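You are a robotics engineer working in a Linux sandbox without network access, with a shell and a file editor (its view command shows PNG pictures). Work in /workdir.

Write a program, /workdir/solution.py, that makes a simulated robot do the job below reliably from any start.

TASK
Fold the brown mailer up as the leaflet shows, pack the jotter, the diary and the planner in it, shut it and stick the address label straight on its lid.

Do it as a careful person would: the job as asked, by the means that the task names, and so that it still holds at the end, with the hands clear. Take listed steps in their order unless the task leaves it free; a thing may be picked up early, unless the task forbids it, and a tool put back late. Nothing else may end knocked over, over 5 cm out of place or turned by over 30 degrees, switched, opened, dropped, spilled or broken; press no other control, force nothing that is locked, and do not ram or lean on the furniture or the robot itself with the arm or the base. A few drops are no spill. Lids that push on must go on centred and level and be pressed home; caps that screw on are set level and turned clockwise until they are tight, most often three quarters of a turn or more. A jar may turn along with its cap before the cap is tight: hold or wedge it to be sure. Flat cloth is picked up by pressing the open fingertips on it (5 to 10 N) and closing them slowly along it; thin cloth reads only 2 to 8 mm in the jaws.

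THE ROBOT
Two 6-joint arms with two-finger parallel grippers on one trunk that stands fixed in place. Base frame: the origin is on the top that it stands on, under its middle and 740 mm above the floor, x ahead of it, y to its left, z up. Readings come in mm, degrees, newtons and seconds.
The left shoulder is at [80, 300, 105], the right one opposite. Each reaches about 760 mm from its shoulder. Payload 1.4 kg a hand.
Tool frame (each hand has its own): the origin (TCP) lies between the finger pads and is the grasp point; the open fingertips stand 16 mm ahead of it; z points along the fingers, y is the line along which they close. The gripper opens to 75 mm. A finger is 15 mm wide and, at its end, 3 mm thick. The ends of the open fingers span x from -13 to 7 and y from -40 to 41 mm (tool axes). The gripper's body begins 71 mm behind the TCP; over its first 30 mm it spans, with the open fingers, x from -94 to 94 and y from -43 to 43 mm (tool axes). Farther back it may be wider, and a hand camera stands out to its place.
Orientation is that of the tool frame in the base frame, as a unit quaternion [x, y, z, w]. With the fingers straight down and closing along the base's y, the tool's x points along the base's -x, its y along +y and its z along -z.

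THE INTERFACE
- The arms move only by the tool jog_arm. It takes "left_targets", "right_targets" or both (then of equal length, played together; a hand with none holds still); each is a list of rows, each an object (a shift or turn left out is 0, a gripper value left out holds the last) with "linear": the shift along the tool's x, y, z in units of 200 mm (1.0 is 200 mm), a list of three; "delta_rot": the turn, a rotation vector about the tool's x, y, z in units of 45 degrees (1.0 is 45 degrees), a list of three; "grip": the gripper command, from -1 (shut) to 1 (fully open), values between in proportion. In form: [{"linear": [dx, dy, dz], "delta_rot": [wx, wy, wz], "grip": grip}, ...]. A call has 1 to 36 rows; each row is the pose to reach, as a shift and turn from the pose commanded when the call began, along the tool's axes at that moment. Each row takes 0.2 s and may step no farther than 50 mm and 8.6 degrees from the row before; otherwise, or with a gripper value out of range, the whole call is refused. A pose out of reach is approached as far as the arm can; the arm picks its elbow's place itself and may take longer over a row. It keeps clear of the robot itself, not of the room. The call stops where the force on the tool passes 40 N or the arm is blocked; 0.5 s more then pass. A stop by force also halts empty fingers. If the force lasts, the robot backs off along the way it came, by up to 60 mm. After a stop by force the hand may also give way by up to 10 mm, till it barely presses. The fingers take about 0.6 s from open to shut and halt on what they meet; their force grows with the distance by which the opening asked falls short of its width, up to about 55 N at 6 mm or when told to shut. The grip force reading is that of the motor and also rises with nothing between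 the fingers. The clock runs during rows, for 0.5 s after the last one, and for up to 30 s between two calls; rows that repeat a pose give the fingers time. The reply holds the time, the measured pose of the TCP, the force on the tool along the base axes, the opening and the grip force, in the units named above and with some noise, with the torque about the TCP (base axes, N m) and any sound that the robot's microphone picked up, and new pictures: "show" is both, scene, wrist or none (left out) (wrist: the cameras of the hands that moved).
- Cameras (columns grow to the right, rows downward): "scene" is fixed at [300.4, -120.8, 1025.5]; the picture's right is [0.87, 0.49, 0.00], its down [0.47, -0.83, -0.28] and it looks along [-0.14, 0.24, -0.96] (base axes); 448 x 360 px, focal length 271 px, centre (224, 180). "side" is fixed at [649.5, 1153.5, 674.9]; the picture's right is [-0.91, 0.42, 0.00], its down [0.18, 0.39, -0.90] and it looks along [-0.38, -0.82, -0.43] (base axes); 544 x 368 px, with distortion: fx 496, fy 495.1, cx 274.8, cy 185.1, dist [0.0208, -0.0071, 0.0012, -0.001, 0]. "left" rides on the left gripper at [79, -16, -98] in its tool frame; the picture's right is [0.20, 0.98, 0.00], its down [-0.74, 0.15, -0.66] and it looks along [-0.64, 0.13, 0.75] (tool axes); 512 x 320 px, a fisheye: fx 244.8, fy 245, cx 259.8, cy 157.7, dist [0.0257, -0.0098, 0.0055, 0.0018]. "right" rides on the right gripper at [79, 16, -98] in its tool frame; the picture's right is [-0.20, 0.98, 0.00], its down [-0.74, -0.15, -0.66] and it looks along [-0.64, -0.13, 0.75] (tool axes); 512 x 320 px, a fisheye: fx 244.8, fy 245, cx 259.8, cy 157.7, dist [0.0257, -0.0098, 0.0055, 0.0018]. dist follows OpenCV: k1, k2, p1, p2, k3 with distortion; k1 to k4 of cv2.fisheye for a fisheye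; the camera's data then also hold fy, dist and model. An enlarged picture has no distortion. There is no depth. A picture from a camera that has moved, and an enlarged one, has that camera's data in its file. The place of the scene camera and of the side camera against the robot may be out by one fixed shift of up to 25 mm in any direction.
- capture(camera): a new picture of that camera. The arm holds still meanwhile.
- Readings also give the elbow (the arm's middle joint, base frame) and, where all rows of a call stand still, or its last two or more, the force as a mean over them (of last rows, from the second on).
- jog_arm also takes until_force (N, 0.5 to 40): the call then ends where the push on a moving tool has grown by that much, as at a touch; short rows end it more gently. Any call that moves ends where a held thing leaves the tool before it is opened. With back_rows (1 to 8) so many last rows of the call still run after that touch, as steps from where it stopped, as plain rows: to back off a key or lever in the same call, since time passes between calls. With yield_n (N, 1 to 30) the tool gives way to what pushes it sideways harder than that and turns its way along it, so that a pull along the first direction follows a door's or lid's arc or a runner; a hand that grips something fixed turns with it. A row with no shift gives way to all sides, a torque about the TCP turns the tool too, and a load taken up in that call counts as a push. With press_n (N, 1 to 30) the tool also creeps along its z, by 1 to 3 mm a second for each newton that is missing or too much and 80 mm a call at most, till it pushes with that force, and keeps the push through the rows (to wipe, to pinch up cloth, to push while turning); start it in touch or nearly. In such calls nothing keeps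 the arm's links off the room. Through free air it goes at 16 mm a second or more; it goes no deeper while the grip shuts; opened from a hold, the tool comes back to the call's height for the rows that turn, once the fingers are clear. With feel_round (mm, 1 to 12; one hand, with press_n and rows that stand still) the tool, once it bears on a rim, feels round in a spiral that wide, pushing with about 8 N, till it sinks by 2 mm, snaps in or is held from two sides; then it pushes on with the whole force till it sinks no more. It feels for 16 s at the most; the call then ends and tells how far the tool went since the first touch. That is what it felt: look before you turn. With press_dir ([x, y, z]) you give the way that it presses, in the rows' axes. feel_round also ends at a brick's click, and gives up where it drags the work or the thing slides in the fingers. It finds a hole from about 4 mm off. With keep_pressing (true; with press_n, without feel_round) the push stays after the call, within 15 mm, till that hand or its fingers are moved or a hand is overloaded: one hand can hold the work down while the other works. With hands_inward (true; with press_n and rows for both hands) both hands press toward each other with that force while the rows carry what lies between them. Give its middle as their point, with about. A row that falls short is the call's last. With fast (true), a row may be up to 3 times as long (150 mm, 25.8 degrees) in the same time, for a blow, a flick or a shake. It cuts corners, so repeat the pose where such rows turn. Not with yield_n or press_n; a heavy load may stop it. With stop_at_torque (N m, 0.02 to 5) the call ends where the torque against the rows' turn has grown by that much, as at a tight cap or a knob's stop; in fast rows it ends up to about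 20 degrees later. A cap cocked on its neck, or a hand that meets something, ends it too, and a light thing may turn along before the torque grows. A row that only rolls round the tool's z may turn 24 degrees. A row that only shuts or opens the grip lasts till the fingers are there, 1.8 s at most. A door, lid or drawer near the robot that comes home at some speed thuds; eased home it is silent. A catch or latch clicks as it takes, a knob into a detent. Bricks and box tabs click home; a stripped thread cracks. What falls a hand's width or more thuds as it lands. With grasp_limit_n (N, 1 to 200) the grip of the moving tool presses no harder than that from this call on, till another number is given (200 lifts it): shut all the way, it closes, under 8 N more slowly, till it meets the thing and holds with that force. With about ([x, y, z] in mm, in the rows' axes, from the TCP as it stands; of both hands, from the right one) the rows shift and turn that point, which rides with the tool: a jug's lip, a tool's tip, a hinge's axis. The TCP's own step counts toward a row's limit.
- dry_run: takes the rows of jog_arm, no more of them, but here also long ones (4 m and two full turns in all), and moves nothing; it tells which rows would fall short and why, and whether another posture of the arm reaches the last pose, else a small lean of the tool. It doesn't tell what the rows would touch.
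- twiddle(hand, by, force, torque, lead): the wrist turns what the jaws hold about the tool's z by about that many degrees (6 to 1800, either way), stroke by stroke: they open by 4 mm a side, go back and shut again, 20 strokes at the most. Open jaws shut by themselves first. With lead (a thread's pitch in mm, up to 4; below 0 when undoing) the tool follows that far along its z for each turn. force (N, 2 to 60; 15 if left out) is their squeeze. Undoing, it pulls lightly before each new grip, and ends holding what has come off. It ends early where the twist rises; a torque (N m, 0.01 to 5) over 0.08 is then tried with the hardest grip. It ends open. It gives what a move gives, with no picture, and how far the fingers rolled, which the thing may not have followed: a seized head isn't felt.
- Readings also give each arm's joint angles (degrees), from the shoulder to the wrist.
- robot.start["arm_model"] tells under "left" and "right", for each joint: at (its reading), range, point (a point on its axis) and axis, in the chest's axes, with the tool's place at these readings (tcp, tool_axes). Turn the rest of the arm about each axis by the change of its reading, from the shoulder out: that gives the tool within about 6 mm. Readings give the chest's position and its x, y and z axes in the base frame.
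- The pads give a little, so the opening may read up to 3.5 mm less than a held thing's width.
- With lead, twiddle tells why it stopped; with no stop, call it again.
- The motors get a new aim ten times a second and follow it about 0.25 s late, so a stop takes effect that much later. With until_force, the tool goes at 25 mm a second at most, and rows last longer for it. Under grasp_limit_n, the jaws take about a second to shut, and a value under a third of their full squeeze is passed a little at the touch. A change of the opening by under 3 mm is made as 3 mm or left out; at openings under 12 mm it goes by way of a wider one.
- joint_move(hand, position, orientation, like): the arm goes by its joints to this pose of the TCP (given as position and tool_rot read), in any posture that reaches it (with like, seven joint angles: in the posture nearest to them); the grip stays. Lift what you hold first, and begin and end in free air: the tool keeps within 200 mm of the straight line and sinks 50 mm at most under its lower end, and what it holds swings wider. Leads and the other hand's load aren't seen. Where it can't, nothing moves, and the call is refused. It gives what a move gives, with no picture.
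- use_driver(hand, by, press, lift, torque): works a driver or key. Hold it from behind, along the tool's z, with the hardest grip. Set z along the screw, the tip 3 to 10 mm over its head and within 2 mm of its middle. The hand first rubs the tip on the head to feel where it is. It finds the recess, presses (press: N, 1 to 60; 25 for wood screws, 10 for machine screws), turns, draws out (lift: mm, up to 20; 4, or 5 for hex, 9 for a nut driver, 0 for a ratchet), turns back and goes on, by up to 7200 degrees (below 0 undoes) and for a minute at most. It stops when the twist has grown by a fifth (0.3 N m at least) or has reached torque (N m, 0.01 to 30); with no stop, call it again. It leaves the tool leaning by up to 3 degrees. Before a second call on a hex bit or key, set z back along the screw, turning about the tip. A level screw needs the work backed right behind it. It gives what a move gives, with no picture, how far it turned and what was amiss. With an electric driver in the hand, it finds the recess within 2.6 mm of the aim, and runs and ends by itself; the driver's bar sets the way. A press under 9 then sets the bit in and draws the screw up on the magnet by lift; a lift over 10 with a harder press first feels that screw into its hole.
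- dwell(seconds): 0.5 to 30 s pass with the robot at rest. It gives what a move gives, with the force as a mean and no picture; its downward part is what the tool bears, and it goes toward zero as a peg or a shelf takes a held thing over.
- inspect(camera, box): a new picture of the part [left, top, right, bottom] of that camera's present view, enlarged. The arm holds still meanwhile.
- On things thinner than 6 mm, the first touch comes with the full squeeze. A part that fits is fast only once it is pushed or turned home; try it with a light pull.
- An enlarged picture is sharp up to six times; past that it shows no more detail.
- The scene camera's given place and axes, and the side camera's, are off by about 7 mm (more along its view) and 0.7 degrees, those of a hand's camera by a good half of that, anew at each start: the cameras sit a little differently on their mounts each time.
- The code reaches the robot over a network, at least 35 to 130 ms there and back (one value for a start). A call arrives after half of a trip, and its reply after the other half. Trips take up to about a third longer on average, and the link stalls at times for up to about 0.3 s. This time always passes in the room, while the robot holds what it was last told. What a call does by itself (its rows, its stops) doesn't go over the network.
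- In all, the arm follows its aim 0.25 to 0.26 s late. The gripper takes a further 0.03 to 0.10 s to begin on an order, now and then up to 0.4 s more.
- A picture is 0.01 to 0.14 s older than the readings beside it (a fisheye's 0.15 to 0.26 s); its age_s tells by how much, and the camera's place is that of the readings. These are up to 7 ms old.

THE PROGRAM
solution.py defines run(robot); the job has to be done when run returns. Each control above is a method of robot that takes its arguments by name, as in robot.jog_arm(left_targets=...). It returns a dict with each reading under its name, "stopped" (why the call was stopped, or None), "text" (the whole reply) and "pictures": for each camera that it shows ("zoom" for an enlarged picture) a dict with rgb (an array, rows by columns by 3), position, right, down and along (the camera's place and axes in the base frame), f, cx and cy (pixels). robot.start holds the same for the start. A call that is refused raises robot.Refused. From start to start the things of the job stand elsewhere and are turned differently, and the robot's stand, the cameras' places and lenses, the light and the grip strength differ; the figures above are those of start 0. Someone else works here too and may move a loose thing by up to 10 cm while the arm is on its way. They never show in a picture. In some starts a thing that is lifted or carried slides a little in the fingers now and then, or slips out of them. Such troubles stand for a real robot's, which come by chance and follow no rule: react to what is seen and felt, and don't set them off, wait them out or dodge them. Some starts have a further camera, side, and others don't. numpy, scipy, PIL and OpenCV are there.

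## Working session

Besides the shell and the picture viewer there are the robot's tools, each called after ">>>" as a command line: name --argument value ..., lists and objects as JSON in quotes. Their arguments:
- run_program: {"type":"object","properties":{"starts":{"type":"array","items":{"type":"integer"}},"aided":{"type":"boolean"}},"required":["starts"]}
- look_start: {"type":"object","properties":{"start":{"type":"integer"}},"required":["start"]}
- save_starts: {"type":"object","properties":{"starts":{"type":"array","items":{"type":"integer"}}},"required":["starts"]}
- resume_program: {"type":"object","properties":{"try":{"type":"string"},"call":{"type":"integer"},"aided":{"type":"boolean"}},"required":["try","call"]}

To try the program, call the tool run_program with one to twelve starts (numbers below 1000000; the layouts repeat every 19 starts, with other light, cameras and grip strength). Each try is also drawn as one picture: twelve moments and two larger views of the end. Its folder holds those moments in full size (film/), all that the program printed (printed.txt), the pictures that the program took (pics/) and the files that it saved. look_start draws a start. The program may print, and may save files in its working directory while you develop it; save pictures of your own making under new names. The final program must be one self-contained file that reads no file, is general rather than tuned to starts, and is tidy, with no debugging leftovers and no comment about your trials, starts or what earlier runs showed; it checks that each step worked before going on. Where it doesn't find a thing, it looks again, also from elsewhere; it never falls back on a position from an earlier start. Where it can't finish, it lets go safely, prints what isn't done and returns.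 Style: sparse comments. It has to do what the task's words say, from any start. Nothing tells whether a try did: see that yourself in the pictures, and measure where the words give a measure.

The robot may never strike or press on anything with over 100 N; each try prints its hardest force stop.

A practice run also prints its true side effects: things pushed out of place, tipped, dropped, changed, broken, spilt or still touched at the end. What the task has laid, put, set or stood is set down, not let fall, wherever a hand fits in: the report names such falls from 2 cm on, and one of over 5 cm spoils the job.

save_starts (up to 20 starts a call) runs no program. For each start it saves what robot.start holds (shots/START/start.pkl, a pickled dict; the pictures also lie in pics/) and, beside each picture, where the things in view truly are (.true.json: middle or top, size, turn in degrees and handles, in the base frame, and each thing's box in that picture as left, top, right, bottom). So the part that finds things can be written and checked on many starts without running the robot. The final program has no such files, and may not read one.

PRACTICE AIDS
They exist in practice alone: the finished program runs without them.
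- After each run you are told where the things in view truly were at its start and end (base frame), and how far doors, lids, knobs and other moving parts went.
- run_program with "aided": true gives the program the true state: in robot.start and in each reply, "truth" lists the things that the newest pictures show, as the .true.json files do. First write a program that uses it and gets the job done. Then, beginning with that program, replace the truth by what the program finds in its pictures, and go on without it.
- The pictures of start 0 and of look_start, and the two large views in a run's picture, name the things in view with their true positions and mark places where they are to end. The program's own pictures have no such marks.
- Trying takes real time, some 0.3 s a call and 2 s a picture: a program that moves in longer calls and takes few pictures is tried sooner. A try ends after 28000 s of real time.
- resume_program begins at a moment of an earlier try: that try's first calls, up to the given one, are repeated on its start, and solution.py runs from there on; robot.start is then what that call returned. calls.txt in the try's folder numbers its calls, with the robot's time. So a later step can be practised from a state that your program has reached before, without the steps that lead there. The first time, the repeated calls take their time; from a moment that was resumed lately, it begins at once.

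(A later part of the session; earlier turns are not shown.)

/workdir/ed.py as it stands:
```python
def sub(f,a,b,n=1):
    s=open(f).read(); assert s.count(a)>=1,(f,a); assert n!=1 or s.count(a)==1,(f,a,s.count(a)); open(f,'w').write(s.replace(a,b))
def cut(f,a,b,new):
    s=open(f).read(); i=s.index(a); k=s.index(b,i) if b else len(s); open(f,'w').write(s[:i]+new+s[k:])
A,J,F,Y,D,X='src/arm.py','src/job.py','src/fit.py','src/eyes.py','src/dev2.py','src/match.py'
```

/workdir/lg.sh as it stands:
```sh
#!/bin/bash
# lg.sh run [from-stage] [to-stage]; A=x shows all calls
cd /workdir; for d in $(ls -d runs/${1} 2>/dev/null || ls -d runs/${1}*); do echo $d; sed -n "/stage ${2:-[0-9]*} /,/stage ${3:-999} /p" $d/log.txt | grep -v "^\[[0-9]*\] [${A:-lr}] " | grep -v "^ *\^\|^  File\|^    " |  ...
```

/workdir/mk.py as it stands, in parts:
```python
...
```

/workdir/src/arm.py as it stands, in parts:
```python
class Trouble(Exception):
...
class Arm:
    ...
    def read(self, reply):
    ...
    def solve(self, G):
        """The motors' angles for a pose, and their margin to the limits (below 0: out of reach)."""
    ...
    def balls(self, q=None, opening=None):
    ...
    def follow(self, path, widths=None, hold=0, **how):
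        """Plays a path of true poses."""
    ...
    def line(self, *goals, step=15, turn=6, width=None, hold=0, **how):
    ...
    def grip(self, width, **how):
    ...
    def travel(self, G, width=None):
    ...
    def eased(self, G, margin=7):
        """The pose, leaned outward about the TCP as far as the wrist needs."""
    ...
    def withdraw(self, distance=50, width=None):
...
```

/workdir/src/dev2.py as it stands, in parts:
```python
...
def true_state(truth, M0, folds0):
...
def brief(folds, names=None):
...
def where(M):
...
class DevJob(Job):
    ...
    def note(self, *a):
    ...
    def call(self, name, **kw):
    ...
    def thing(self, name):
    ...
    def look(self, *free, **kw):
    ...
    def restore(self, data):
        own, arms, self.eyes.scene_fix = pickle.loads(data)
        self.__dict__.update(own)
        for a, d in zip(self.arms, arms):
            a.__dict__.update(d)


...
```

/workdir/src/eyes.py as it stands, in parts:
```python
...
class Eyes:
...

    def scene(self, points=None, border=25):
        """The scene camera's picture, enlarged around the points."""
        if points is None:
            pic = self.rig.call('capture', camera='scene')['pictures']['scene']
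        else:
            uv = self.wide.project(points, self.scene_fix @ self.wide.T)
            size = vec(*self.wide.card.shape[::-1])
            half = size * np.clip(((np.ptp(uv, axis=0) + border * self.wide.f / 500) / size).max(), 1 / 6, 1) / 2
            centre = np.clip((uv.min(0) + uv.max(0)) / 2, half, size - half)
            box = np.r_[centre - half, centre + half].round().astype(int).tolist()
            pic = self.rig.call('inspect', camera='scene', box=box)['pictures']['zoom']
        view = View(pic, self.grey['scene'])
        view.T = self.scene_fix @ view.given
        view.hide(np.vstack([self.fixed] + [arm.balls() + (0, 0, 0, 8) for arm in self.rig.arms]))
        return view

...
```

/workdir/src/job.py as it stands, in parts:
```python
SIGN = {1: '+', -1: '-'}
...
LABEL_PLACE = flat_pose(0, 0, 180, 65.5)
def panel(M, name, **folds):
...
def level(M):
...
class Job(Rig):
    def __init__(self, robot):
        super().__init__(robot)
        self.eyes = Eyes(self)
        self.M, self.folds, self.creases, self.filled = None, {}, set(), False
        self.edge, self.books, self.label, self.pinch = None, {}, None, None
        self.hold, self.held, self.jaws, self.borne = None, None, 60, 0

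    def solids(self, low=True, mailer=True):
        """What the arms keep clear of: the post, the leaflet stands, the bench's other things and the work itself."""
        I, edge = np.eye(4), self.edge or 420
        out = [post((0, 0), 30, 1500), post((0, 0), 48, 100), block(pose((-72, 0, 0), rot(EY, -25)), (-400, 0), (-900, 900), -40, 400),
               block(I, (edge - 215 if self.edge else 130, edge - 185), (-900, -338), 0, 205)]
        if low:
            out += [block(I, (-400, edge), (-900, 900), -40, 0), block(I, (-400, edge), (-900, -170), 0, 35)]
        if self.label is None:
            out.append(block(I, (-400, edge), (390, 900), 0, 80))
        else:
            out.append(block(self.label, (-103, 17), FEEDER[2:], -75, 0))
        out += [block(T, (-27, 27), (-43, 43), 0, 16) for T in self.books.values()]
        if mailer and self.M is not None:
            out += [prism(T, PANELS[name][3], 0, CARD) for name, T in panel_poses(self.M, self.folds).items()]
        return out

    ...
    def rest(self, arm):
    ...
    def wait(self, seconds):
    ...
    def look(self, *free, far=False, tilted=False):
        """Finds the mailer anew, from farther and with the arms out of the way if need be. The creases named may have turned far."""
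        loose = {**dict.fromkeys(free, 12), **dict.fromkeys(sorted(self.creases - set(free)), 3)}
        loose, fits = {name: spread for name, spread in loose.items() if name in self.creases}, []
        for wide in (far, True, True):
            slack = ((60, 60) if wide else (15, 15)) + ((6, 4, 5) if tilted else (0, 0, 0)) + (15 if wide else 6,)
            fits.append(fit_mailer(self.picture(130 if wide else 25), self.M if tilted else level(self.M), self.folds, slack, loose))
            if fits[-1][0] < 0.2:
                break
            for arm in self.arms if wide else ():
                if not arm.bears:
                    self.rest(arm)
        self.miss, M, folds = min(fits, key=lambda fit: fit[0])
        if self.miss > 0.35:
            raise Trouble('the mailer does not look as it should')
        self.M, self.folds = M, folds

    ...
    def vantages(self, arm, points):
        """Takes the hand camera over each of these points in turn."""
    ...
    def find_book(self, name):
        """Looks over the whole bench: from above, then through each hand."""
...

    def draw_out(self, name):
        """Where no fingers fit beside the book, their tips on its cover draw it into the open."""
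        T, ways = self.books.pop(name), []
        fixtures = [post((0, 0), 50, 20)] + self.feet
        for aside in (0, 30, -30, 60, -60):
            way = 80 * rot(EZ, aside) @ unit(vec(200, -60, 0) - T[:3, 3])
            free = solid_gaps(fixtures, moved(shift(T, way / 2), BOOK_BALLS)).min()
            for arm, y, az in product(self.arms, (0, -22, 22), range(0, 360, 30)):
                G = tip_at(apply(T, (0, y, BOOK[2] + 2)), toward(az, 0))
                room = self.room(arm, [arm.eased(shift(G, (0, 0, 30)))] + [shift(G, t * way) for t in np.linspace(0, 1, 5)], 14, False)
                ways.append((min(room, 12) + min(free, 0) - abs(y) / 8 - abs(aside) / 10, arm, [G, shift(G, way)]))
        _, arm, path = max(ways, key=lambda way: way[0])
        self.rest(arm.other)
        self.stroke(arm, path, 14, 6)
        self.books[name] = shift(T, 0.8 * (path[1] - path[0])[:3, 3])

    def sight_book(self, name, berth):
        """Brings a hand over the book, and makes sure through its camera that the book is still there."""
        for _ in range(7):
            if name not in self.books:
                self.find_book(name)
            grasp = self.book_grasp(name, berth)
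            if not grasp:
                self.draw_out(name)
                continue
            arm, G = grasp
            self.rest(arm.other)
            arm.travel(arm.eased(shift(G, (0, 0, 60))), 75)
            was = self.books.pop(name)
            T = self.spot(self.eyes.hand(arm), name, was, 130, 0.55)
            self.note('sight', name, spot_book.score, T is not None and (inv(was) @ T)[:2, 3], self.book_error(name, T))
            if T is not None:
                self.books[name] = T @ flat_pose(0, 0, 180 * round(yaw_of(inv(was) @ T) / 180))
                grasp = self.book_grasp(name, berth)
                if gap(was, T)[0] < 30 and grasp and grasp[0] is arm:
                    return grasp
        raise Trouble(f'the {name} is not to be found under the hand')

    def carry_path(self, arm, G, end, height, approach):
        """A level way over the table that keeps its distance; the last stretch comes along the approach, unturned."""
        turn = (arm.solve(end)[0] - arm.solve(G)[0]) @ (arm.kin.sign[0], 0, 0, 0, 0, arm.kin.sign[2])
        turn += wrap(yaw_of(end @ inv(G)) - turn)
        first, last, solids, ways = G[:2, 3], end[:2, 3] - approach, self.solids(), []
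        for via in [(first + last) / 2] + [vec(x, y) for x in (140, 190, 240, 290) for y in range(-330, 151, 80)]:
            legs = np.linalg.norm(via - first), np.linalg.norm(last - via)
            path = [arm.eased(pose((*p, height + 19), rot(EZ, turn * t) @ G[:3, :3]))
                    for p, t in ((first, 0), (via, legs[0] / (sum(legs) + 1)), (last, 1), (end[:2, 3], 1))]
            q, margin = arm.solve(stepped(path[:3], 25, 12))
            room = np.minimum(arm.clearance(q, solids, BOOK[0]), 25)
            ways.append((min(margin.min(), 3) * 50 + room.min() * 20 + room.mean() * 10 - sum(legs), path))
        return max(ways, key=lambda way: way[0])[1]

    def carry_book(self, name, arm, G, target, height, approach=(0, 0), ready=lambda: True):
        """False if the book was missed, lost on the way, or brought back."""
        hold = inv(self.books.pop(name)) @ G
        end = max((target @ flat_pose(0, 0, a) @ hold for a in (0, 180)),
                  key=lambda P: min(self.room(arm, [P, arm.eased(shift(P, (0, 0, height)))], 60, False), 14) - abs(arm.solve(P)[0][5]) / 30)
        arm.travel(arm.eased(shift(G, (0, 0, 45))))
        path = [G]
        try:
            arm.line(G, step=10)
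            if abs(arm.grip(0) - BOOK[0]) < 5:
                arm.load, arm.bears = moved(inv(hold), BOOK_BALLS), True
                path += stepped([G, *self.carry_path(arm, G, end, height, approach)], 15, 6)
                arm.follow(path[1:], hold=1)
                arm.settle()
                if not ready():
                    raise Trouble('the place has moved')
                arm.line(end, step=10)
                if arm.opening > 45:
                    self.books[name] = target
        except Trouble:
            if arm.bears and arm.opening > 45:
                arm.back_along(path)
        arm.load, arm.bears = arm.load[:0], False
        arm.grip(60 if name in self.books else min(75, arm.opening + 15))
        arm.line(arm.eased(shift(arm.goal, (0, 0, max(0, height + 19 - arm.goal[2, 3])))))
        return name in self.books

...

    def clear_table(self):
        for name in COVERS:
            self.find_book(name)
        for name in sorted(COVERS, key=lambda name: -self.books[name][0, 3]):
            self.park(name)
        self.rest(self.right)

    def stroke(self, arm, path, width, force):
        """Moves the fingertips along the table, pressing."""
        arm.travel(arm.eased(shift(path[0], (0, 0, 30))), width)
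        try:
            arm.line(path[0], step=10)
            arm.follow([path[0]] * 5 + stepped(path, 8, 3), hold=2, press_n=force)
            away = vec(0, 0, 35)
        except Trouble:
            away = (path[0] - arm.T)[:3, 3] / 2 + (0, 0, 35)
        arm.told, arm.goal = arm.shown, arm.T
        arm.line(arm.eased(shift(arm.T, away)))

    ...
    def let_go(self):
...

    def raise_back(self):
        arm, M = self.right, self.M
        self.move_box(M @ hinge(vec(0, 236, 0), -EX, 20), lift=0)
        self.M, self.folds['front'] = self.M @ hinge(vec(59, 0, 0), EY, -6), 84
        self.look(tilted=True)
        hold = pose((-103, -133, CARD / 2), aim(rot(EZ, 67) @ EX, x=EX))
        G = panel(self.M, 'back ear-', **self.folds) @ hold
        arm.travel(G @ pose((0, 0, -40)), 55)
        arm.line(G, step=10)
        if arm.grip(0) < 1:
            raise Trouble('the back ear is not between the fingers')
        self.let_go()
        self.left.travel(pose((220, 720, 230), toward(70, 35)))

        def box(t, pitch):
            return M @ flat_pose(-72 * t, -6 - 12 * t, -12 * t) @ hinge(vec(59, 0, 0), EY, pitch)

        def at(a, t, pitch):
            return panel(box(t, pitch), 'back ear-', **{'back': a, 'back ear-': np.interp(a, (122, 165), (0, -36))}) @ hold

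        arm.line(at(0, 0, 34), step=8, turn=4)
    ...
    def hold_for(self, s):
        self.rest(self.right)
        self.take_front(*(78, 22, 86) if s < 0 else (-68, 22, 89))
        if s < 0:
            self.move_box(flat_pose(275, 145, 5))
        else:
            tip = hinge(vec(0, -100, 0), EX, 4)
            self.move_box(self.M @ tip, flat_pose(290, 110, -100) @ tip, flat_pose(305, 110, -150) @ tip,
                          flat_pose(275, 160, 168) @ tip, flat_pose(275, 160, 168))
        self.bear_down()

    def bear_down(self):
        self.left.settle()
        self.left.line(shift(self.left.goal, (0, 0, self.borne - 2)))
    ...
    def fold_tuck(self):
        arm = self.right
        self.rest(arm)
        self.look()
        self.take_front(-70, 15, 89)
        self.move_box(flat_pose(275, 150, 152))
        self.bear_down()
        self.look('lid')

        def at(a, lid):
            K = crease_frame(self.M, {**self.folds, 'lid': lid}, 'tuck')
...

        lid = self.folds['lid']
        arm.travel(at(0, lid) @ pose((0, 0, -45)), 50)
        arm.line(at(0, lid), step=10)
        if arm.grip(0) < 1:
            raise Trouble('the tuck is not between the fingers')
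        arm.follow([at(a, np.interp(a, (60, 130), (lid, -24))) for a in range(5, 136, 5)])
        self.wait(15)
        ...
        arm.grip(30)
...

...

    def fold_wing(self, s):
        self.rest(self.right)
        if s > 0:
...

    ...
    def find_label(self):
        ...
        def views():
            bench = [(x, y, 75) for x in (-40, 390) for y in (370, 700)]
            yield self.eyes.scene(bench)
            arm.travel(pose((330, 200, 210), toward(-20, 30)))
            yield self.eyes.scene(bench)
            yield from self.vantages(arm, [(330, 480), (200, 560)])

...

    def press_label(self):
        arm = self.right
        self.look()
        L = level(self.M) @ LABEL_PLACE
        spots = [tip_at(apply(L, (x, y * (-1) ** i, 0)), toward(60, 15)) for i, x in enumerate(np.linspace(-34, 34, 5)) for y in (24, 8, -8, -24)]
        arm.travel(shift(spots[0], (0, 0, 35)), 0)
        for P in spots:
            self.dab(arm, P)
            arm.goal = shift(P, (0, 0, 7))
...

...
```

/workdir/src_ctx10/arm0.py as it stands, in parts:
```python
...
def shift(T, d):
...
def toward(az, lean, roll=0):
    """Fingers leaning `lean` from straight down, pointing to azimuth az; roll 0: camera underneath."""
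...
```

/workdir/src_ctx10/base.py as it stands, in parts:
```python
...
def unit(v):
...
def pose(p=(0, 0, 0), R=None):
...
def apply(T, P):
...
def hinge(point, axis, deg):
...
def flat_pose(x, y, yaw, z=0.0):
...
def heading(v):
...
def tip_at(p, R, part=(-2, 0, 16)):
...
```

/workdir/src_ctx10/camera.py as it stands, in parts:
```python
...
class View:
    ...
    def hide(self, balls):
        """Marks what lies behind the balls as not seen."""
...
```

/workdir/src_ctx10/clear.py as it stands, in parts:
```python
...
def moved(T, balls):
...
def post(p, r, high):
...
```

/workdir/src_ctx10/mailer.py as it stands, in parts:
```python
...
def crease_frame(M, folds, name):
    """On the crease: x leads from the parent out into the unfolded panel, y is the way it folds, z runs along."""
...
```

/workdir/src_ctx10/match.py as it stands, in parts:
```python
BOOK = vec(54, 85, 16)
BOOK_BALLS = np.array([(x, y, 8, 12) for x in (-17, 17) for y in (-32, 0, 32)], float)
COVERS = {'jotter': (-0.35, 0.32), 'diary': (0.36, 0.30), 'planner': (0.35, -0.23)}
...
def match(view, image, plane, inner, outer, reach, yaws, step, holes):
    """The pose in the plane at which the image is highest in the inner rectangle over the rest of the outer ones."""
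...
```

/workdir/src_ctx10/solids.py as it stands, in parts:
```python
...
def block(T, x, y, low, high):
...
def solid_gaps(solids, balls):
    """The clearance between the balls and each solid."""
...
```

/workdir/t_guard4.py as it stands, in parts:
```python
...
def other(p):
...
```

```bash
cd /workdir && python3 - <<'E'
from ed import *
# back ear
sub(J,"((6, 4, 5) if tilted else (0, 0, 0))","((2, 2, 3) if tilted else (0, 0, 0))")
sub(J,"""        self.M, self.folds['front'] = self.M @ hinge(vec(59, 0, 0), EY, -6), 84
        self.look(tilted=True)
        hold = pose((-103, -133, CARD / 2), aim(rot(EZ, 67) @ EX, x=EX))
        G = panel(self.M, 'back ear-', **self.folds) @ hold
        arm.travel(G @ pose((0, 0, -40)), 55)
        arm.line(G, step=10)
        if arm.grip(0) < 1:
            raise Trouble('the back ear is not between the fingers')
        self.let_go()
""","""        self.M, self.folds['front'] = shift(self.M @ hinge(vec(59, 0, 0), EY, -6), (0, 0, -4)), 84
        hold = pose((-103, -133, CARD / 2), aim(rot(EZ, 67) @ EX, x=EX))
        self.pinch_panel(arm, lambda: panel(self.M, 'back ear-', **self.folds) @ hold, 55, 32, tilted=True)
        self.let_go()
""")
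sub(J,"""    def raise_back(self):
""","""    def pinch_panel(self, arm, place, width, run, *free, **how):
        for _ in range(3):
            self.look(*free, **how)
            with suppress(Trouble):
                arm.travel(place() @ pose((0, 0, -run)), width)
                arm.line(place(), step=10)
                if arm.grip(0) > 1:
                    return
                arm.grip(width)
                arm.withdraw(run)
            self.rest(arm)
            width = 70
        raise Trouble('the card is not between the fingers')

    def raise_back(self):
""")
sub(J,"""        self.bear_down()
        self.look('lid')

        def at(a, lid):""","""        self.bear_down()

        def at(a, lid):""")
sub(J,"""        lid = self.folds['lid']
        arm.travel(at(0, lid) @ pose((0, 0, -45)), 50)
        arm.line(at(0, lid), step=10)
        if arm.grip(0) < 1:
            raise Trouble('the tuck is not between the fingers')
""","""        self.pinch_panel(arm, lambda: at(0, self.folds['lid']), 50, 45, 'lid')
        lid = self.folds['lid']
""")
# draw out
cut(J,"    def draw_out(self, name):","    def sight_book",'''    def draw_out(self, name):
        """Where no fingers fit beside the book, their tips on its cover draw it into the open."""
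        T, ways = self.books.pop(name), []
        fixtures = [post((0, 0), 50, 20)] + self.feet
        for aside in (0, 30, -30, 60, -60):
            way = 80 * rot(EZ, aside) @ unit(vec(200, -60, 0) - T[:3, 3])
            free = solid_gaps(fixtures, moved(shift(T, way / 2), BOOK_BALLS)).min()
            for arm, y, az, (lean, roll) in product(self.arms, (0, -22, 22, -33, 33), range(0, 360, 30), [(0, 0), *product((25, 45), (0, 90, -90))]):
                G = tip_at(apply(T, (0, y, BOOK[2] + 2 + lean / 8)), toward(az, lean, roll))
                path = [arm.eased(shift(G, (0, 0, 30)))] + [shift(G, t * way) for t in np.linspace(0, 1, 5)]
                if arm.solve(path)[1].min() > 1:
                    room = self.room(arm, path, 14, False)
                    cost = abs(y) / 8 + abs(aside) / 10 + lean / 3 + 10 * sum(np.all(gap(G, P) < vec(15, 35)) for P in self.drawn)
                    ways.append((min(room, 12) + 2 * min(room - 5, 0) + min(free, 0) - cost, arm, [G, shift(G, way)]))
        self.books[name] = T
        if not ways:
            raise Trouble(f'the {name} is out of reach')
        _, arm, path = max(ways, key=lambda way: way[0])
        self.drawn.append(path[0])
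        self.rest(arm.other)
        with suppress(Trouble):
            self.stroke(arm, path, 14, 6)
            self.books[name] = shift(T, 0.8 * (path[1] - path[0])[:3, 3])

''')
sub(J,"self.edge, self.books, self.label, self.pinch = None, {}, None, None","self.edge, self.books, self.drawn, self.clutter, self.label, self.pinch = None, {}, [], [], None, None")
sub(J,"hold=2, press_n=force)","hold=2, press_n=force, press_dir=(-path[0][2, :3]).tolist())")
sub(J,"        for _ in range(7):\n            if name not in self.books:","        for _ in range(10):\n            if name not in self.books:")
# roller
sub(J,"""        out += [block(T, (-27, 27), (-43, 43), 0, 16) for T in self.books.values()]
""","""        out += [block(T, (-27, 27), (-43, 43), 0, 16) for T in self.books.values()] + [post(p, 22, 36) for p in self.clutter]
""")
sub(J,"""    def clear_table(self):
        for name in COVERS:
            self.find_book(name)
""","""    def clear_table(self):
        for name in COVERS:
            self.find_book(name)
        for view in self.vantages(self.right, [(self.edge - 70, -280)]):
            dark, T = match(view, -view.light, flat_pose(self.edge - 150, -275, 0, 17), (-12, 12, -12, 12), [(-38, 38, -38, 38)], 95, [0], 3, 9)
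            self.note('clutter', dark, T is not None and T[:2, 3], self.thing('spare roller') and apply(self.gauge, self.thing('spare roller')['centre']))
            if dark > 0.5:
                self.clutter.append(T[:3, 3])
""")
sub(J,"        first, last, solids, ways = G[:2, 3], end[:2, 3] - approach, self.solids(), []","        first, last, solids, ways = G[:2, 3], end[:2, 3] - approach, self.solids() + [post(p, 22, 90) for p in self.clutter], []")
sub(J,"            arm.line(G, step=10)\n            if abs(arm.grip(0) - BOOK[0]) < 5:","            arm.line(G, step=6)\n            if abs(arm.grip(0) - BOOK[0]) < 5:")
sub(J,"                arm.line(end, step=10)\n","                arm.line(end, step=7)\n")
# label
sub(J,"""            yield self.eyes.scene(bench)
            arm.travel(pose((330, 200, 210), toward(-20, 30)))
            yield self.eyes.scene(bench)
""","""            for G in pose((330, 170, 210), toward(-25, 30)), pose((420, 250, 190), toward(-8, 30)):
                arm.travel(G)
                yield self.eyes.scene(bench)
""")
sub(Y,"view.hide(np.vstack([self.fixed] + [arm.balls() + (0, 0, 0, 8) for arm in self.rig.arms]))","view.hide(np.vstack([self.fixed] + [arm.balls() + (0, 0, 0, margin) for arm in self.rig.arms]))")
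sub(Y,"def scene(self, points=None, border=25):","def scene(self, points=None, border=25, margin=8):")
sub(J,"yield self.eyes.scene(bench)","yield self.eyes.scene(bench, margin=25)")
cut(J,"    def press_label(self):","        for P in spots:",'''    def press_label(self):
        self.look()
        L = level(self.M) @ LABEL_PLACE
        places = [apply(L, (x, y * (-1) ** i, 0)) for i, x in enumerate(np.linspace(-34, 34, 5)) for y in (24, 8, -8, -24)]
        ways = [(arm, [tip_at(p, toward(az, lean)) for p in places]) for lean in (0, 15, 30) for arm in self.arms for az in range(-90, 91, 30)]
        arm, spots = max(ways, key=lambda way: min(self.room(way[0], way[1] + [shift(P, (0, 0, 35)) for P in way[1]], 0, False), 12))
        arm.travel(shift(spots[0], (0, 0, 35)), 0)
''')
E
cat > exp/w1.py <<'E'
def squeeze(self, name, start, radius, station, tilt, flip, most):
    arm = self.right
    self.look('lid')
    K = crease_frame(self.M, self.folds, name)
    self.note('lid est', self.folds['lid'])

    def at(a):
        r = np.interp(a, (60, 170), radius)
        tip = rot(EZ, a) @ vec(r, -1.5, 0)
        span = tip + vec(np.interp(a, (45, 90, 135, 180), (22, 25, 32, r)), 1.5, 0)
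        width, lean = min(float(np.linalg.norm(span)), 68), min(most, 90 - heading(span))
        R = rot(EZ, -lean) @ rot(EY, tilt) @ aim(-EX, y=flip * EY)
        return K @ tip_at(tip + station * EZ, R, (-2, flip * width / 2, 16)), width

    def sweep(angles, **how):
        arm.follow(*map(list, zip(*map(at, angles))), **how)

    def snap(a):
        self.call('capture', camera='right')
        self.eyes.scene([K[:3, 3]], 200)
        M, folds, names = true_state(self.truth, inv(self.gauge) @ self.M, self.folds)
        self.note(a, where(self.gauge @ M), brief(folds, ['lid', 'wing+', 'wing-', 'tuck']), arm.opening)

    G, width = at(start)
    arm.travel(G @ pose((0, 0, -45)), width)
    arm.line(G, step=10)
    snap(start)
    for a in (start, 23, 68, 113):
        sweep(range(a, a + 45 + 20 * (a > 100), 5), hold=1)
        snap(a + 40)
    arm.grip(0)
    snap(180)
    raise Trouble('end')
Job.squeeze = squeeze
E
python3 - <<'E'
import re
s=open('/workdir/src/dev2.py').read()
s=s.replace("        self.__dict__.update(own)\n","        self.__dict__.update(own)\n") 
open('/workdir/src/dev2.py','w').write(s)
E
python3 mk.py 075_start7 23 24 exp/w1.py
```

```text
try 075_start7 call 346
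```

>>> resume_program --try "075_start7" --call 346 --aided true

```text
start 7: the program ran to its end; ended at 990 s after 36 calls; force stops 1, the hardest at 61 N; side effects: order front is still touched; order lid is still touched; order right dust is still touched; order flap is still touched; picture: runs/076_start7/film.png
truly, at the start (base frame, mm): brown mailer middle [288.0, 221.0, 2.0], turned 89.0 degrees; jotter middle [296.0, -102.0, 8.0], turned 99.0 degrees; brown mailer inside top [284.0, 221.0, 3.0], turned 89.0 degrees; diary middle [126.0, 10.0, 8.0], turned 69.0 degrees; planner middle [162.0, -106.0, 8.0], turned 127.0 degrees; address label middle [135.0, 531.0, 75.0], turned 84.0 degrees; brown mailer right front ear middle [379.0, 341.0, 2.0], turned to -0.0 degrees (shut 90.0, open 0.0); brown mailer front wall middle [379.0, 219.0, 2.0], turned to -0.0 degrees (shut 90.0, open 0.0); brown mailer right outer wall middle [289.0, 352.0, 2.0], turned to -0.0 degrees (shut 90.0, open 0.0); brown mailer right wall top middle [290.0, 388.0, 2.0], turned to 0.0 degrees (shut 90.0, open 0.0); spare roller middle [258.0, -300.0, 17.0], turned 90.0 degrees; brown mailer right inner wall middle [291.0, 423.0, 2.0], turned to 0.0 degrees (shut 90.0, open 0.0); brown mailer left front ear middle [376.0, 98.0, 2.0], turned to -0.0 degrees (shut 90.0, open 0.0); brown mailer right back ear middle [199.0, 343.0, 2.0], turned to 0.0 degrees (shut 90.0, open 0.0); brown mailer back wall middle [196.0, 222.0, 2.0], turned to -0.0 degrees (shut 90.0, open 0.0); nylon spacer middle [198.0, -450.0, 122.0], turned 90.0 degrees
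truly, at the end (base frame, mm): brown mailer middle [279.0, 134.0, 2.0], turned -136.0 degrees; jotter middle [276.0, 138.0, 11.0], turned 137.0 degrees; brown mailer inside top [282.0, 132.0, 3.0], turned -136.0 degrees; diary middle [277.0, 135.0, 26.0], turned 136.0 degrees; planner middle [274.0, 134.0, 42.0], turned 137.0 degrees; address label middle [135.0, 531.0, 75.0], turned 84.0 degrees; brown mailer front wall middle [238.0, 177.0, 34.0], turned to 89.8 degrees (shut 90.0, open 0.0); brown mailer right lid wing middle [274.0, 49.0, 125.0], turned to 172.0 degrees (shut 90.0, open 0.0); brown mailer lid middle [322.0, 91.0, 124.0], turned to -2.0 degrees (shut 90.0, open 0.0); brown mailer right wall top middle [211.0, 68.0, 67.0], turned to 81.1 degrees (shut 90.0, open 0.0); brown mailer right back ear middle [234.0, 45.0, 33.0], turned to 89.5 degrees (shut 90.0, open 0.0); brown mailer right front ear middle [188.0, 92.0, 33.0], turned to 89.5 degrees (shut 90.0, open 0.0); brown mailer tuck flap middle [303.0, 110.0, 182.0], turned to 90.2 degrees (shut 90.0, open 0.0); brown mailer left front ear middle [324.0, 224.0, 33.0], turned to 89.5 degrees (shut 90.0, open 0.0); brown mailer right inner wall middle [214.0, 71.0, 36.0], turned to 98.2 degrees (shut 90.0, open 0.0); brown mailer left inner wall middle [345.0, 198.0, 36.0], turned to 98.7 degrees (shut 90.0, open 0.0)
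truly, parts that move: brown mailer right front ear turns from 90 (shut) to 0 (open) degrees: -0 at the start, -30.8 to 162.8 on the way, 89.5 at the end; brown mailer front wall turns from 90 (shut) to 0 (open) degrees: -0 at the start, -0 to 149 on the way, 89.8 at the end; brown mailer right outer wall turns from 90 (shut) to 0 (open) degrees: -0 at the start, -0 to 90.6 on the way, 89.6 at the end; brown mailer right wall top turns from 90 (shut) to 0 (open) degrees: 0 at the start, 0 to 81.1 on the way, 81.1 at the end; brown mailer right inner wall turns from 90 (shut) to 0 (open) degrees: 0 at the start, 0 to 110.1 on the way, 98.2 at the end; brown mailer left front ear turns from 90 (shut) to 0 (open) degrees: -0 at the start, -30.8 to 164.7 on the way, 89.5 at the end; brown mailer right back ear turns from 90 (shut) to 0 (open) degrees: 0 at the start, -14.4 to 166.1 on the way, 89.5 at the end; brown mailer back wall turns from 90 (shut) to 0 (open) degrees: -0 at the start, -3.6 to 148.4 on the way, 90.7 at the end
EXC
```

```bash
cd /workdir; cat runs/076_start7/log.txt | sed -E "s/look [0-9]+ was.* is /look /; s/[fb]e[+-]=(89|90|91) ?//g; s/(t|i|o)[+-]=[0-9]+ //g" | cut -c1-130 | tail -32; ls runs/076_start7/pics | tail -14
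```

```text
[357] l 962.2 [223, 175, 47] e [2, -1, 0] 1 F [-1, 0, 2] o 29.3 
[358] l 963.2 [223, 175, 45] e [1, 0, -1] 0 F [-1, 2, 0] o 2.2 
[359] l 964.9 [238, 182, 46] e [1, 0, -1] 1 F [-1, -1, 0] o 2.2 
[360] l 965.9 [237, 182, 46] e [0, 0, -1] 0 F [0, 0, 0] o 2.2 
[361] l 966.6 [237, 182, 45] e [0, 0, 1] 0 F [2, -1, 6] o 2.2 
[362] # look (278,139,0) 135 t0,-0 f=89 b=91 | m12 err (-0,-1,-0) 0 t-0,0 
[362] # lid est -1.9
[363] r 968.1 [501, -270, 191] e [1, 0, 1] 0 F [1, 0, 0] o 67.0 
[364] r 975.5 [275, -72, 124] e [1, -1, 1] 0 F [1, 0, 0] o 67.0 
[365] r 977.0 [274, -27, 120] e [-2, -1, 0] 0 F [-2, -1, 1] o 67.0 
[367] # -22 (278,139,0) 135 t0,-0 l=-3 tk=78 67.0
[368] r 979.8 [253, -6, 122] e [1, -1, 1] 0 F [2, -2, 0] o 67.0 
[370] # 18 (277,139,0) 135 t0,-0 tk=78 w+=9 67.0
[371] r 982.5 [247, 29, 125] e [1, -1, 3] 1 F [0, -6, 2] o 63.8 
[373] # 63 (271,143,1) 133 t-0,1 l=12 tk=78 w+=26 63.8
[374] r 985.7 [249, 47, 120] e [-6, 0, -2] 2 F [-3, -2, 2] o 43.2 
[376] # 108 (274,144,0) 134 t-0,0 l=6 tk=78 w+=103 43.2
[377] r 989.2 [267, 48, 123] e [-4, 2, 1] 2 F [-1, -2, 0] o 7.2 
[379] # 153 (276,143,0) 135 t0,-0 tk=89 w+=171 7.2
[380] r 990.3 [268, 47, 123] e [-3, 1, 1] 1 F [-4, -5, 1] o 5.3 
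[382] # 180 (276,143,0) 135 t0,-0 tk=90 w+=172 5.3
[382] # Traceback (most recent call last):
  File "solution.py", line 1990, in run
    step(*args)
    ~~~~^^^^^^^
  File "solution.py", line 1598, in fold_wing
    self.squeeze('wing' + SIGN[s], -22, (47, 32), -s * 180, 5 if s > 0 else -9, s, 42 if s > 0 else 56)
    ~~~~~~~~~~~~^^^^^^^^^^^^^^^^^^^^^^^^^^^^^^^^^^^^^^^^^^^^^^^^^^^^^^^^^^^^^^^^^^^^^^^^^^^^^^^^^^^^^^^
  File "solution.py", line 2035, in squeeze
    raise Trouble('end')
<run_path>.Trouble: end
 20:14:01
421_zoom.json
421_zoom.png
423_right.json
423_right.png
424_zoom.json
424_zoom.png
426_right.json
426_right.png
427_zoom.json
427_zoom.png
429_right.json
429_right.png
430_zoom.json
430_zoom.png
```

```bash
cd /workdir && python3 - <<'E'
from ed import *
cut(J,"    def squeeze(self","    def fold_wing",'''    def squeeze(self, s):
        """One finger brings the wing round, the other backs the lid, until the two lie flat on each other."""
        arm, name = self.right, 'wing' + SIGN[s]

        def at(a, give=0.0):
            r = np.interp(a, (60, 170), (47, 32))
            tip = rot(EZ, a) @ vec(r, -1.5, 0)
            span = tip + vec(np.interp(a, (45, 90, 135, 180), (22, 25, 32, r)), 1.5, 0)
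            width, lean = min(float(np.linalg.norm(span)), 68), min(42 if s > 0 else 56, 90 - heading(span))
            R = rot(EZ, -lean) @ rot(EY, 5 if s > 0 else -9) @ aim(-EX, y=s * EY)
            return crease_frame(self.M, self.folds, name) @ tip_at(tip + (0, give, -s * 180), R, (-2, s * width / 2, 16)), width

        def sweep(angles, give, **how):
            arm.follow(*map(list, zip(*(at(a, np.interp(a, (0, 20, 50, 105), (0, give, give, 0))) for a in angles))), **how)

        for give in (13, 16, 9):
            self.look('lid')
            G, width = at(-22)
            arm.travel(G @ pose((0, 0, -45)), width)
            arm.line(G, step=10)
            sweep(range(-22, 66, 5), give, hold=1)
            sweep(range(65, 176, 5), give, hold=2)
            folded = 3.7 < arm.grip(0) < 11
            self.wait(25 if folded else 0.5)
            sweep(range(170, 69, -10), 0, hold=1)
            arm.withdraw(60)
            if folded:
                self.folds[name] = 104
                return
            self.rest(arm)
        raise Trouble('a wing of the lid does not fold')

''')
sub(J,"        self.squeeze('wing' + SIGN[s], -22, (47, 32), -s * 180, 5 if s > 0 else -9, s, 42 if s > 0 else 56)","        self.squeeze(s)")
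E
cat > exp/w1.py <<'E'
def squeeze(self, s):
    arm, name = self.right, 'wing' + SIGN[s]
    self.look('lid')
    self.M = self.M @ pose((-5, 0, 0))
    K = crease_frame(self.M, self.folds, name)

    def at(a, give=0.0):
        r = np.interp(a, (60, 170), (47, 32))
        tip = rot(EZ, a) @ vec(r, -1.5, 0)
        span = tip + vec(np.interp(a, (45, 90, 135, 180), (22, 25, 32, r)), 1.5, 0)
        width, lean = min(float(np.linalg.norm(span)), 68), min(42 if s > 0 else 56, 90 - heading(span))
        R = rot(EZ, -lean) @ rot(EY, 5 if s > 0 else -9) @ aim(-EX, y=s * EY)
        return crease_frame(self.M, self.folds, name) @ tip_at(tip + (0, give, -s * 180), R, (-2, s * width / 2, 16)), width

    def sweep(angles, give, **how):
        arm.follow(*map(list, zip(*(at(a, np.interp(a, (0, 20, 50, 105), (0, give, give, 0))) for a in angles))), **how)

    def snap(a):
        self.eyes.scene([K[:3, 3]], 200)
        M, folds, names = true_state(self.truth, inv(self.gauge) @ self.M, self.folds)
        M = self.gauge @ M
        rel = apply(inv(crease_frame(M, folds, name)), apply(arm.T, (-2, s * arm.opening / 2, 16)))
        self.note(a, where(M), brief(folds, ['lid', 'wing+', 'wing-', 'tuck']), arm.opening, 'rel', rel, np.linalg.norm(rel[:2]))

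    G, width = at(-22)
    arm.travel(G @ pose((0, 0, -45)), width)
    arm.line(G, step=10)
    for a, b in ((-22, 20), (23, 40), (43, 60), (63, 80), (83, 110), (113, 176)):
        sweep(range(a, b, 5), 13, hold=1)
        snap(b)
    arm.grip(0)
    self.wait(25)
    sweep(range(170, 69, -10), 0, hold=1)
    arm.withdraw(60)
    snap(70)
    self.folds[name] = 104
Job.squeeze = squeeze
E
python3 mk.py 075_start7 23 99 exp/w1.py
```

```text
try 075_start7 call 346
```

>>> resume_program --try "075_start7" --call 346 --aided true

```text
start 7: the program ran to its end; ended at 1358 s after 174 calls; force stops 0; side effects: none; picture: runs/077_start7/film.png
truly, at the start (base frame, mm): brown mailer middle [288.0, 221.0, 2.0], turned 89.0 degrees; jotter middle [296.0, -102.0, 8.0], turned 99.0 degrees; brown mailer inside top [284.0, 221.0, 3.0], turned 89.0 degrees; diary middle [126.0, 10.0, 8.0], turned 69.0 degrees; planner middle [162.0, -106.0, 8.0], turned 127.0 degrees; address label middle [135.0, 531.0, 75.0], turned 84.0 degrees; brown mailer right front ear middle [379.0, 341.0, 2.0], turned to -0.0 degrees (shut 90.0, open 0.0); brown mailer front wall middle [379.0, 219.0, 2.0], turned to -0.0 degrees (shut 90.0, open 0.0); brown mailer right outer wall middle [289.0, 352.0, 2.0], turned to -0.0 degrees (shut 90.0, open 0.0); brown mailer right wall top middle [290.0, 388.0, 2.0], turned to 0.0 degrees (shut 90.0, open 0.0); spare roller middle [258.0, -300.0, 17.0], turned 90.0 degrees; brown mailer right inner wall middle [291.0, 423.0, 2.0], turned to 0.0 degrees (shut 90.0, open 0.0); brown mailer left front ear middle [376.0, 98.0, 2.0], turned to -0.0 degrees (shut 90.0, open 0.0); brown mailer right back ear middle [199.0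, 343.0, 2.0], turned to 0.0 degrees (shut 90.0, open 0.0); brown mailer back wall middle [196.0, 222.0, 2.0], turned to -0.0 degrees (shut 90.0, open 0.0); nylon spacer middle [198.0, -450.0, 122.0], turned 90.0 degrees
truly, at the end (base frame, mm): brown mailer middle [268.0, 129.0, 2.0], turned 124.0 degrees; planner middle [272.0, 135.0, 42.0], turned 37.0 degrees; address label middle [275.0, 125.0, 66.0], turned -53.0 degrees; spare roller middle [285.0, -316.0, 17.0], turned 71.0 degrees; spindle nut middle [198.0, -450.0, 191.0], turned 90.0 degrees; bronze bush middle [198.0, -450.0, 178.0], turned 90.0 degrees; steel collar middle [198.0, -450.0, 167.0], turned 90.0 degrees; rubber roller middle [198.0, -450.0, 145.0], turned 90.0 degrees; nylon spacer middle [198.0, -450.0, 122.0], turned 90.0 degrees; worn roller middle [198.0, -450.0, 99.0], turned 90.0 degrees; nylon spacer middle [198.0, -450.0, 76.0], turned 90.0 degrees; rubber roller middle [198.0, -450.0, 53.0], turned 90.0 degrees; brown mailer left wall top middle [322.0, 50.0, 67.0], turned to 80.5 degrees (shut 90.0, open 0.0); brown mailer left outer wall middle [324.0, 47.0, 34.0], turned to 89.6 degrees (shut 90.0, open 0.0); brown mailer left inner wall middle [320.0, 53.0, 36.0], turned to 98.7 degrees (shut 90.0, open 0.0); brown mailer left front ear middle [349.0, 69.0, 33.0], turned to 89.5 degrees (shut 90.0, open 0.0)
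truly, parts that move: brown mailer right front ear turns from 90 (shut) to 0 (open) degrees: -0 at the start, -0 to 89.5 on the way, 89.5 at the end; brown mailer front wall turns from 90 (shut) to 0 (open) degrees: -0 at the start, -0 to 91 on the way, 89.3 at the end; brown mailer right outer wall turns from 90 (shut) to 0 (open) degrees: -0 at the start, -0 to 89.6 on the way, 89.6 at the end; brown mailer right wall top turns from 90 (shut) to 0 (open) degrees: 0 at the start, 0 to 81.5 on the way, 81.5 at the end; brown mailer right inner wall turns from 90 (shut) to 0 (open) degrees: 0 at the start, 0 to 98.5 on the way, 97.8 at the end; brown mailer left front ear turns from 90 (shut) to 0 (open) degrees: -0 at the start, -0 to 89.5 on the way, 89.5 at the end; brown mailer right back ear turns from 90 (shut) to 0 (open) degrees: 0 at the start, 0 to 0 on the way, 0 at the end; brown mailer back wall turns from 90 (shut) to 0 (open) degrees: -0 at the start, -0 to 91.2 on the way, 91.1 at the end
```

```bash
cd /workdir; W=150 ./lg.sh 077_start7 23
```

```text
runs/077_start7
[346] stage 23 fold_wing[1] 20:15:57
[351] look (273,147,0) 151 f=89 b=91 l=-4 tk=77 | m8 err (-1,-1,-0) -0 
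[355] in place 9.35 9.52 0.2
[360] look (278,141,0) 135 f=89 b=91 l=-3 tk=89 | m12 err (-3,-2,-0) -0 tk=-11
[365] 20 (278,141,0) 135 t-0,1 tk=85 w+=14 67.0 rel [41.3, 9.1, -180.1] 42.3
[367] 40 (277,141,1) 135 t0,1 l=2 tk=84 w+=33 67.0 rel [35.6, 22.7, -180.2] 42.3
[369] 60 (277,141,1) 135 t0,1 l=2 tk=84 w+=51 64.1 rel [25.8, 32.9, -180.8] 41.8
[371] 80 (277,141,1) 135 t0,1 l=2 tk=84 w+=70 58.6 rel [12.1, 35.1, -180.6] 37.1
[373] 110 (277,141,0) 135 tk=86 w+=107 43.0 rel [-10.5, 30.3, -179.1] 32.1
[375] 176 (278,141,0) 135 l=-2 tk=89 w+=172 6.0 rel [-32.8, 3.3, -178.8] 33.0
[380] 70 (278,141,0) 136 l=-3 tk=89 w+=104 60.2 rel [58.8, -1.8, -186.8] 58.8
[380] stage 24 fold_wing[-1] 20:17:17
[384] look (279,144,0) 10 f=90 b=90 l=-2 tk=77 w+=104 | m9 err (0,1,-0) 0 
[390] 20 (279,144,1) 10 t0,1 l=3 tk=78 w+=104 w-=12 67.2 rel [43.2, 9.9, 178.9] 44.3
[392] 40 (279,144,1) 9 t-0,2 l=5 tk=77 w+=104 w-=29 67.2 rel [38.8, 23.8, 179.7] 45.5
[394] 60 (279,144,1) 10 t-0,2 l=5 tk=77 w+=104 w-=46 64.3 rel [28.7, 33.2, 182.3] 43.8
[396] 80 (279,144,1) 10 t-0,1 l=5 tk=77 w+=104 w-=66 56.4 rel [13.8, 33.6, 182.0] 36.3
[398] 110 (279,144,0) 10 tk=77 w+=104 w-=103 42.7 rel [-8.6, 34.8, 178.1] 35.8
[400] 176 (279,145,0) 9 l=-3 tk=76 w+=104 w-=172 6.0 rel [-30.3, 5.3, 177.8] 30.7
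[405] 70 (279,145,0) 9 l=-3 tk=78 w+=103 w-=104 59.8 rel [60.7, 0.5, 189.4] 60.7
[405] stage 25 set_for_closing 20:18:30
[412] stage 26 shut 20:18:44
[413] look (296,153,1) 24 | m3 err (1,1,-0) -0 
[417] in place 3.46 3.42 0.1
[426] look (288,148,0) 23 f=89 | m3 err (1,1,-0) 0 
[432] lid 91.8
[432] stage 27 turn_box 20:19:28
[436] label 0.94 (1,1,0) 0
[437] look (288,148,0) 23 f=89 b=91 l=91 tk=88 w+=103 w-=103 | m16 err (1,1,-0) 0 
[437] turn 9 15.1 5.2
[442] look (266,136,0) 35 f=89 b=91 l=91 tk=89 w+=103 w-=103 | m4 err (2,-0,-0) -0 
[442] turn -9 13.9 10.0
[442] stage 28 pick_label 20:19:37
[445] label close 0.47 (-3,10,0) 6
[450] stage 29 lay_label 20:19:47
[451] look (266,136,0) 35 b=85 l=97 w+=103 | m4 err (1,0,-0) 0 
[455] in place 20.74 20.69 0.1
[456] held label 0.68 (-1,-4,0) -1
[473] stage 30 press_label 20:20:23
[474] look (265,137,0) 35 b=86 l=97 w-=103 | m4 err (1,0,-0) 0 
[519] look (265,137,0) 35 b=86 l=97 w-=103 | m4 err (1,0,-0) 0 
[520] stuck 0.56 (-3,7,0) 3
```

View /workdir/runs/077_start7/film.png

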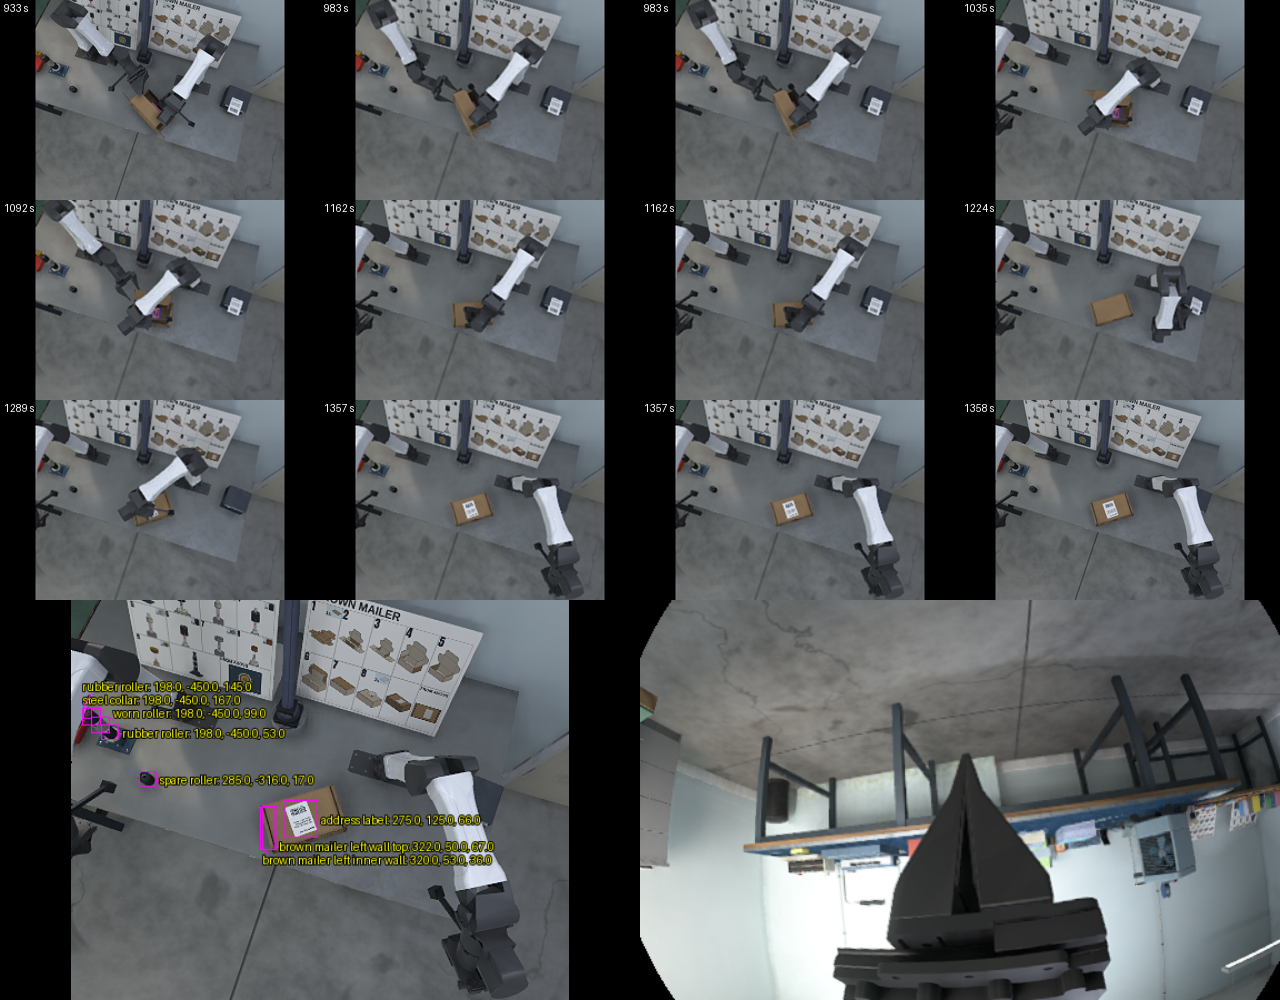

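```bash
cd /workdir
python3 mk.py 2
```

```text
(no output)
```

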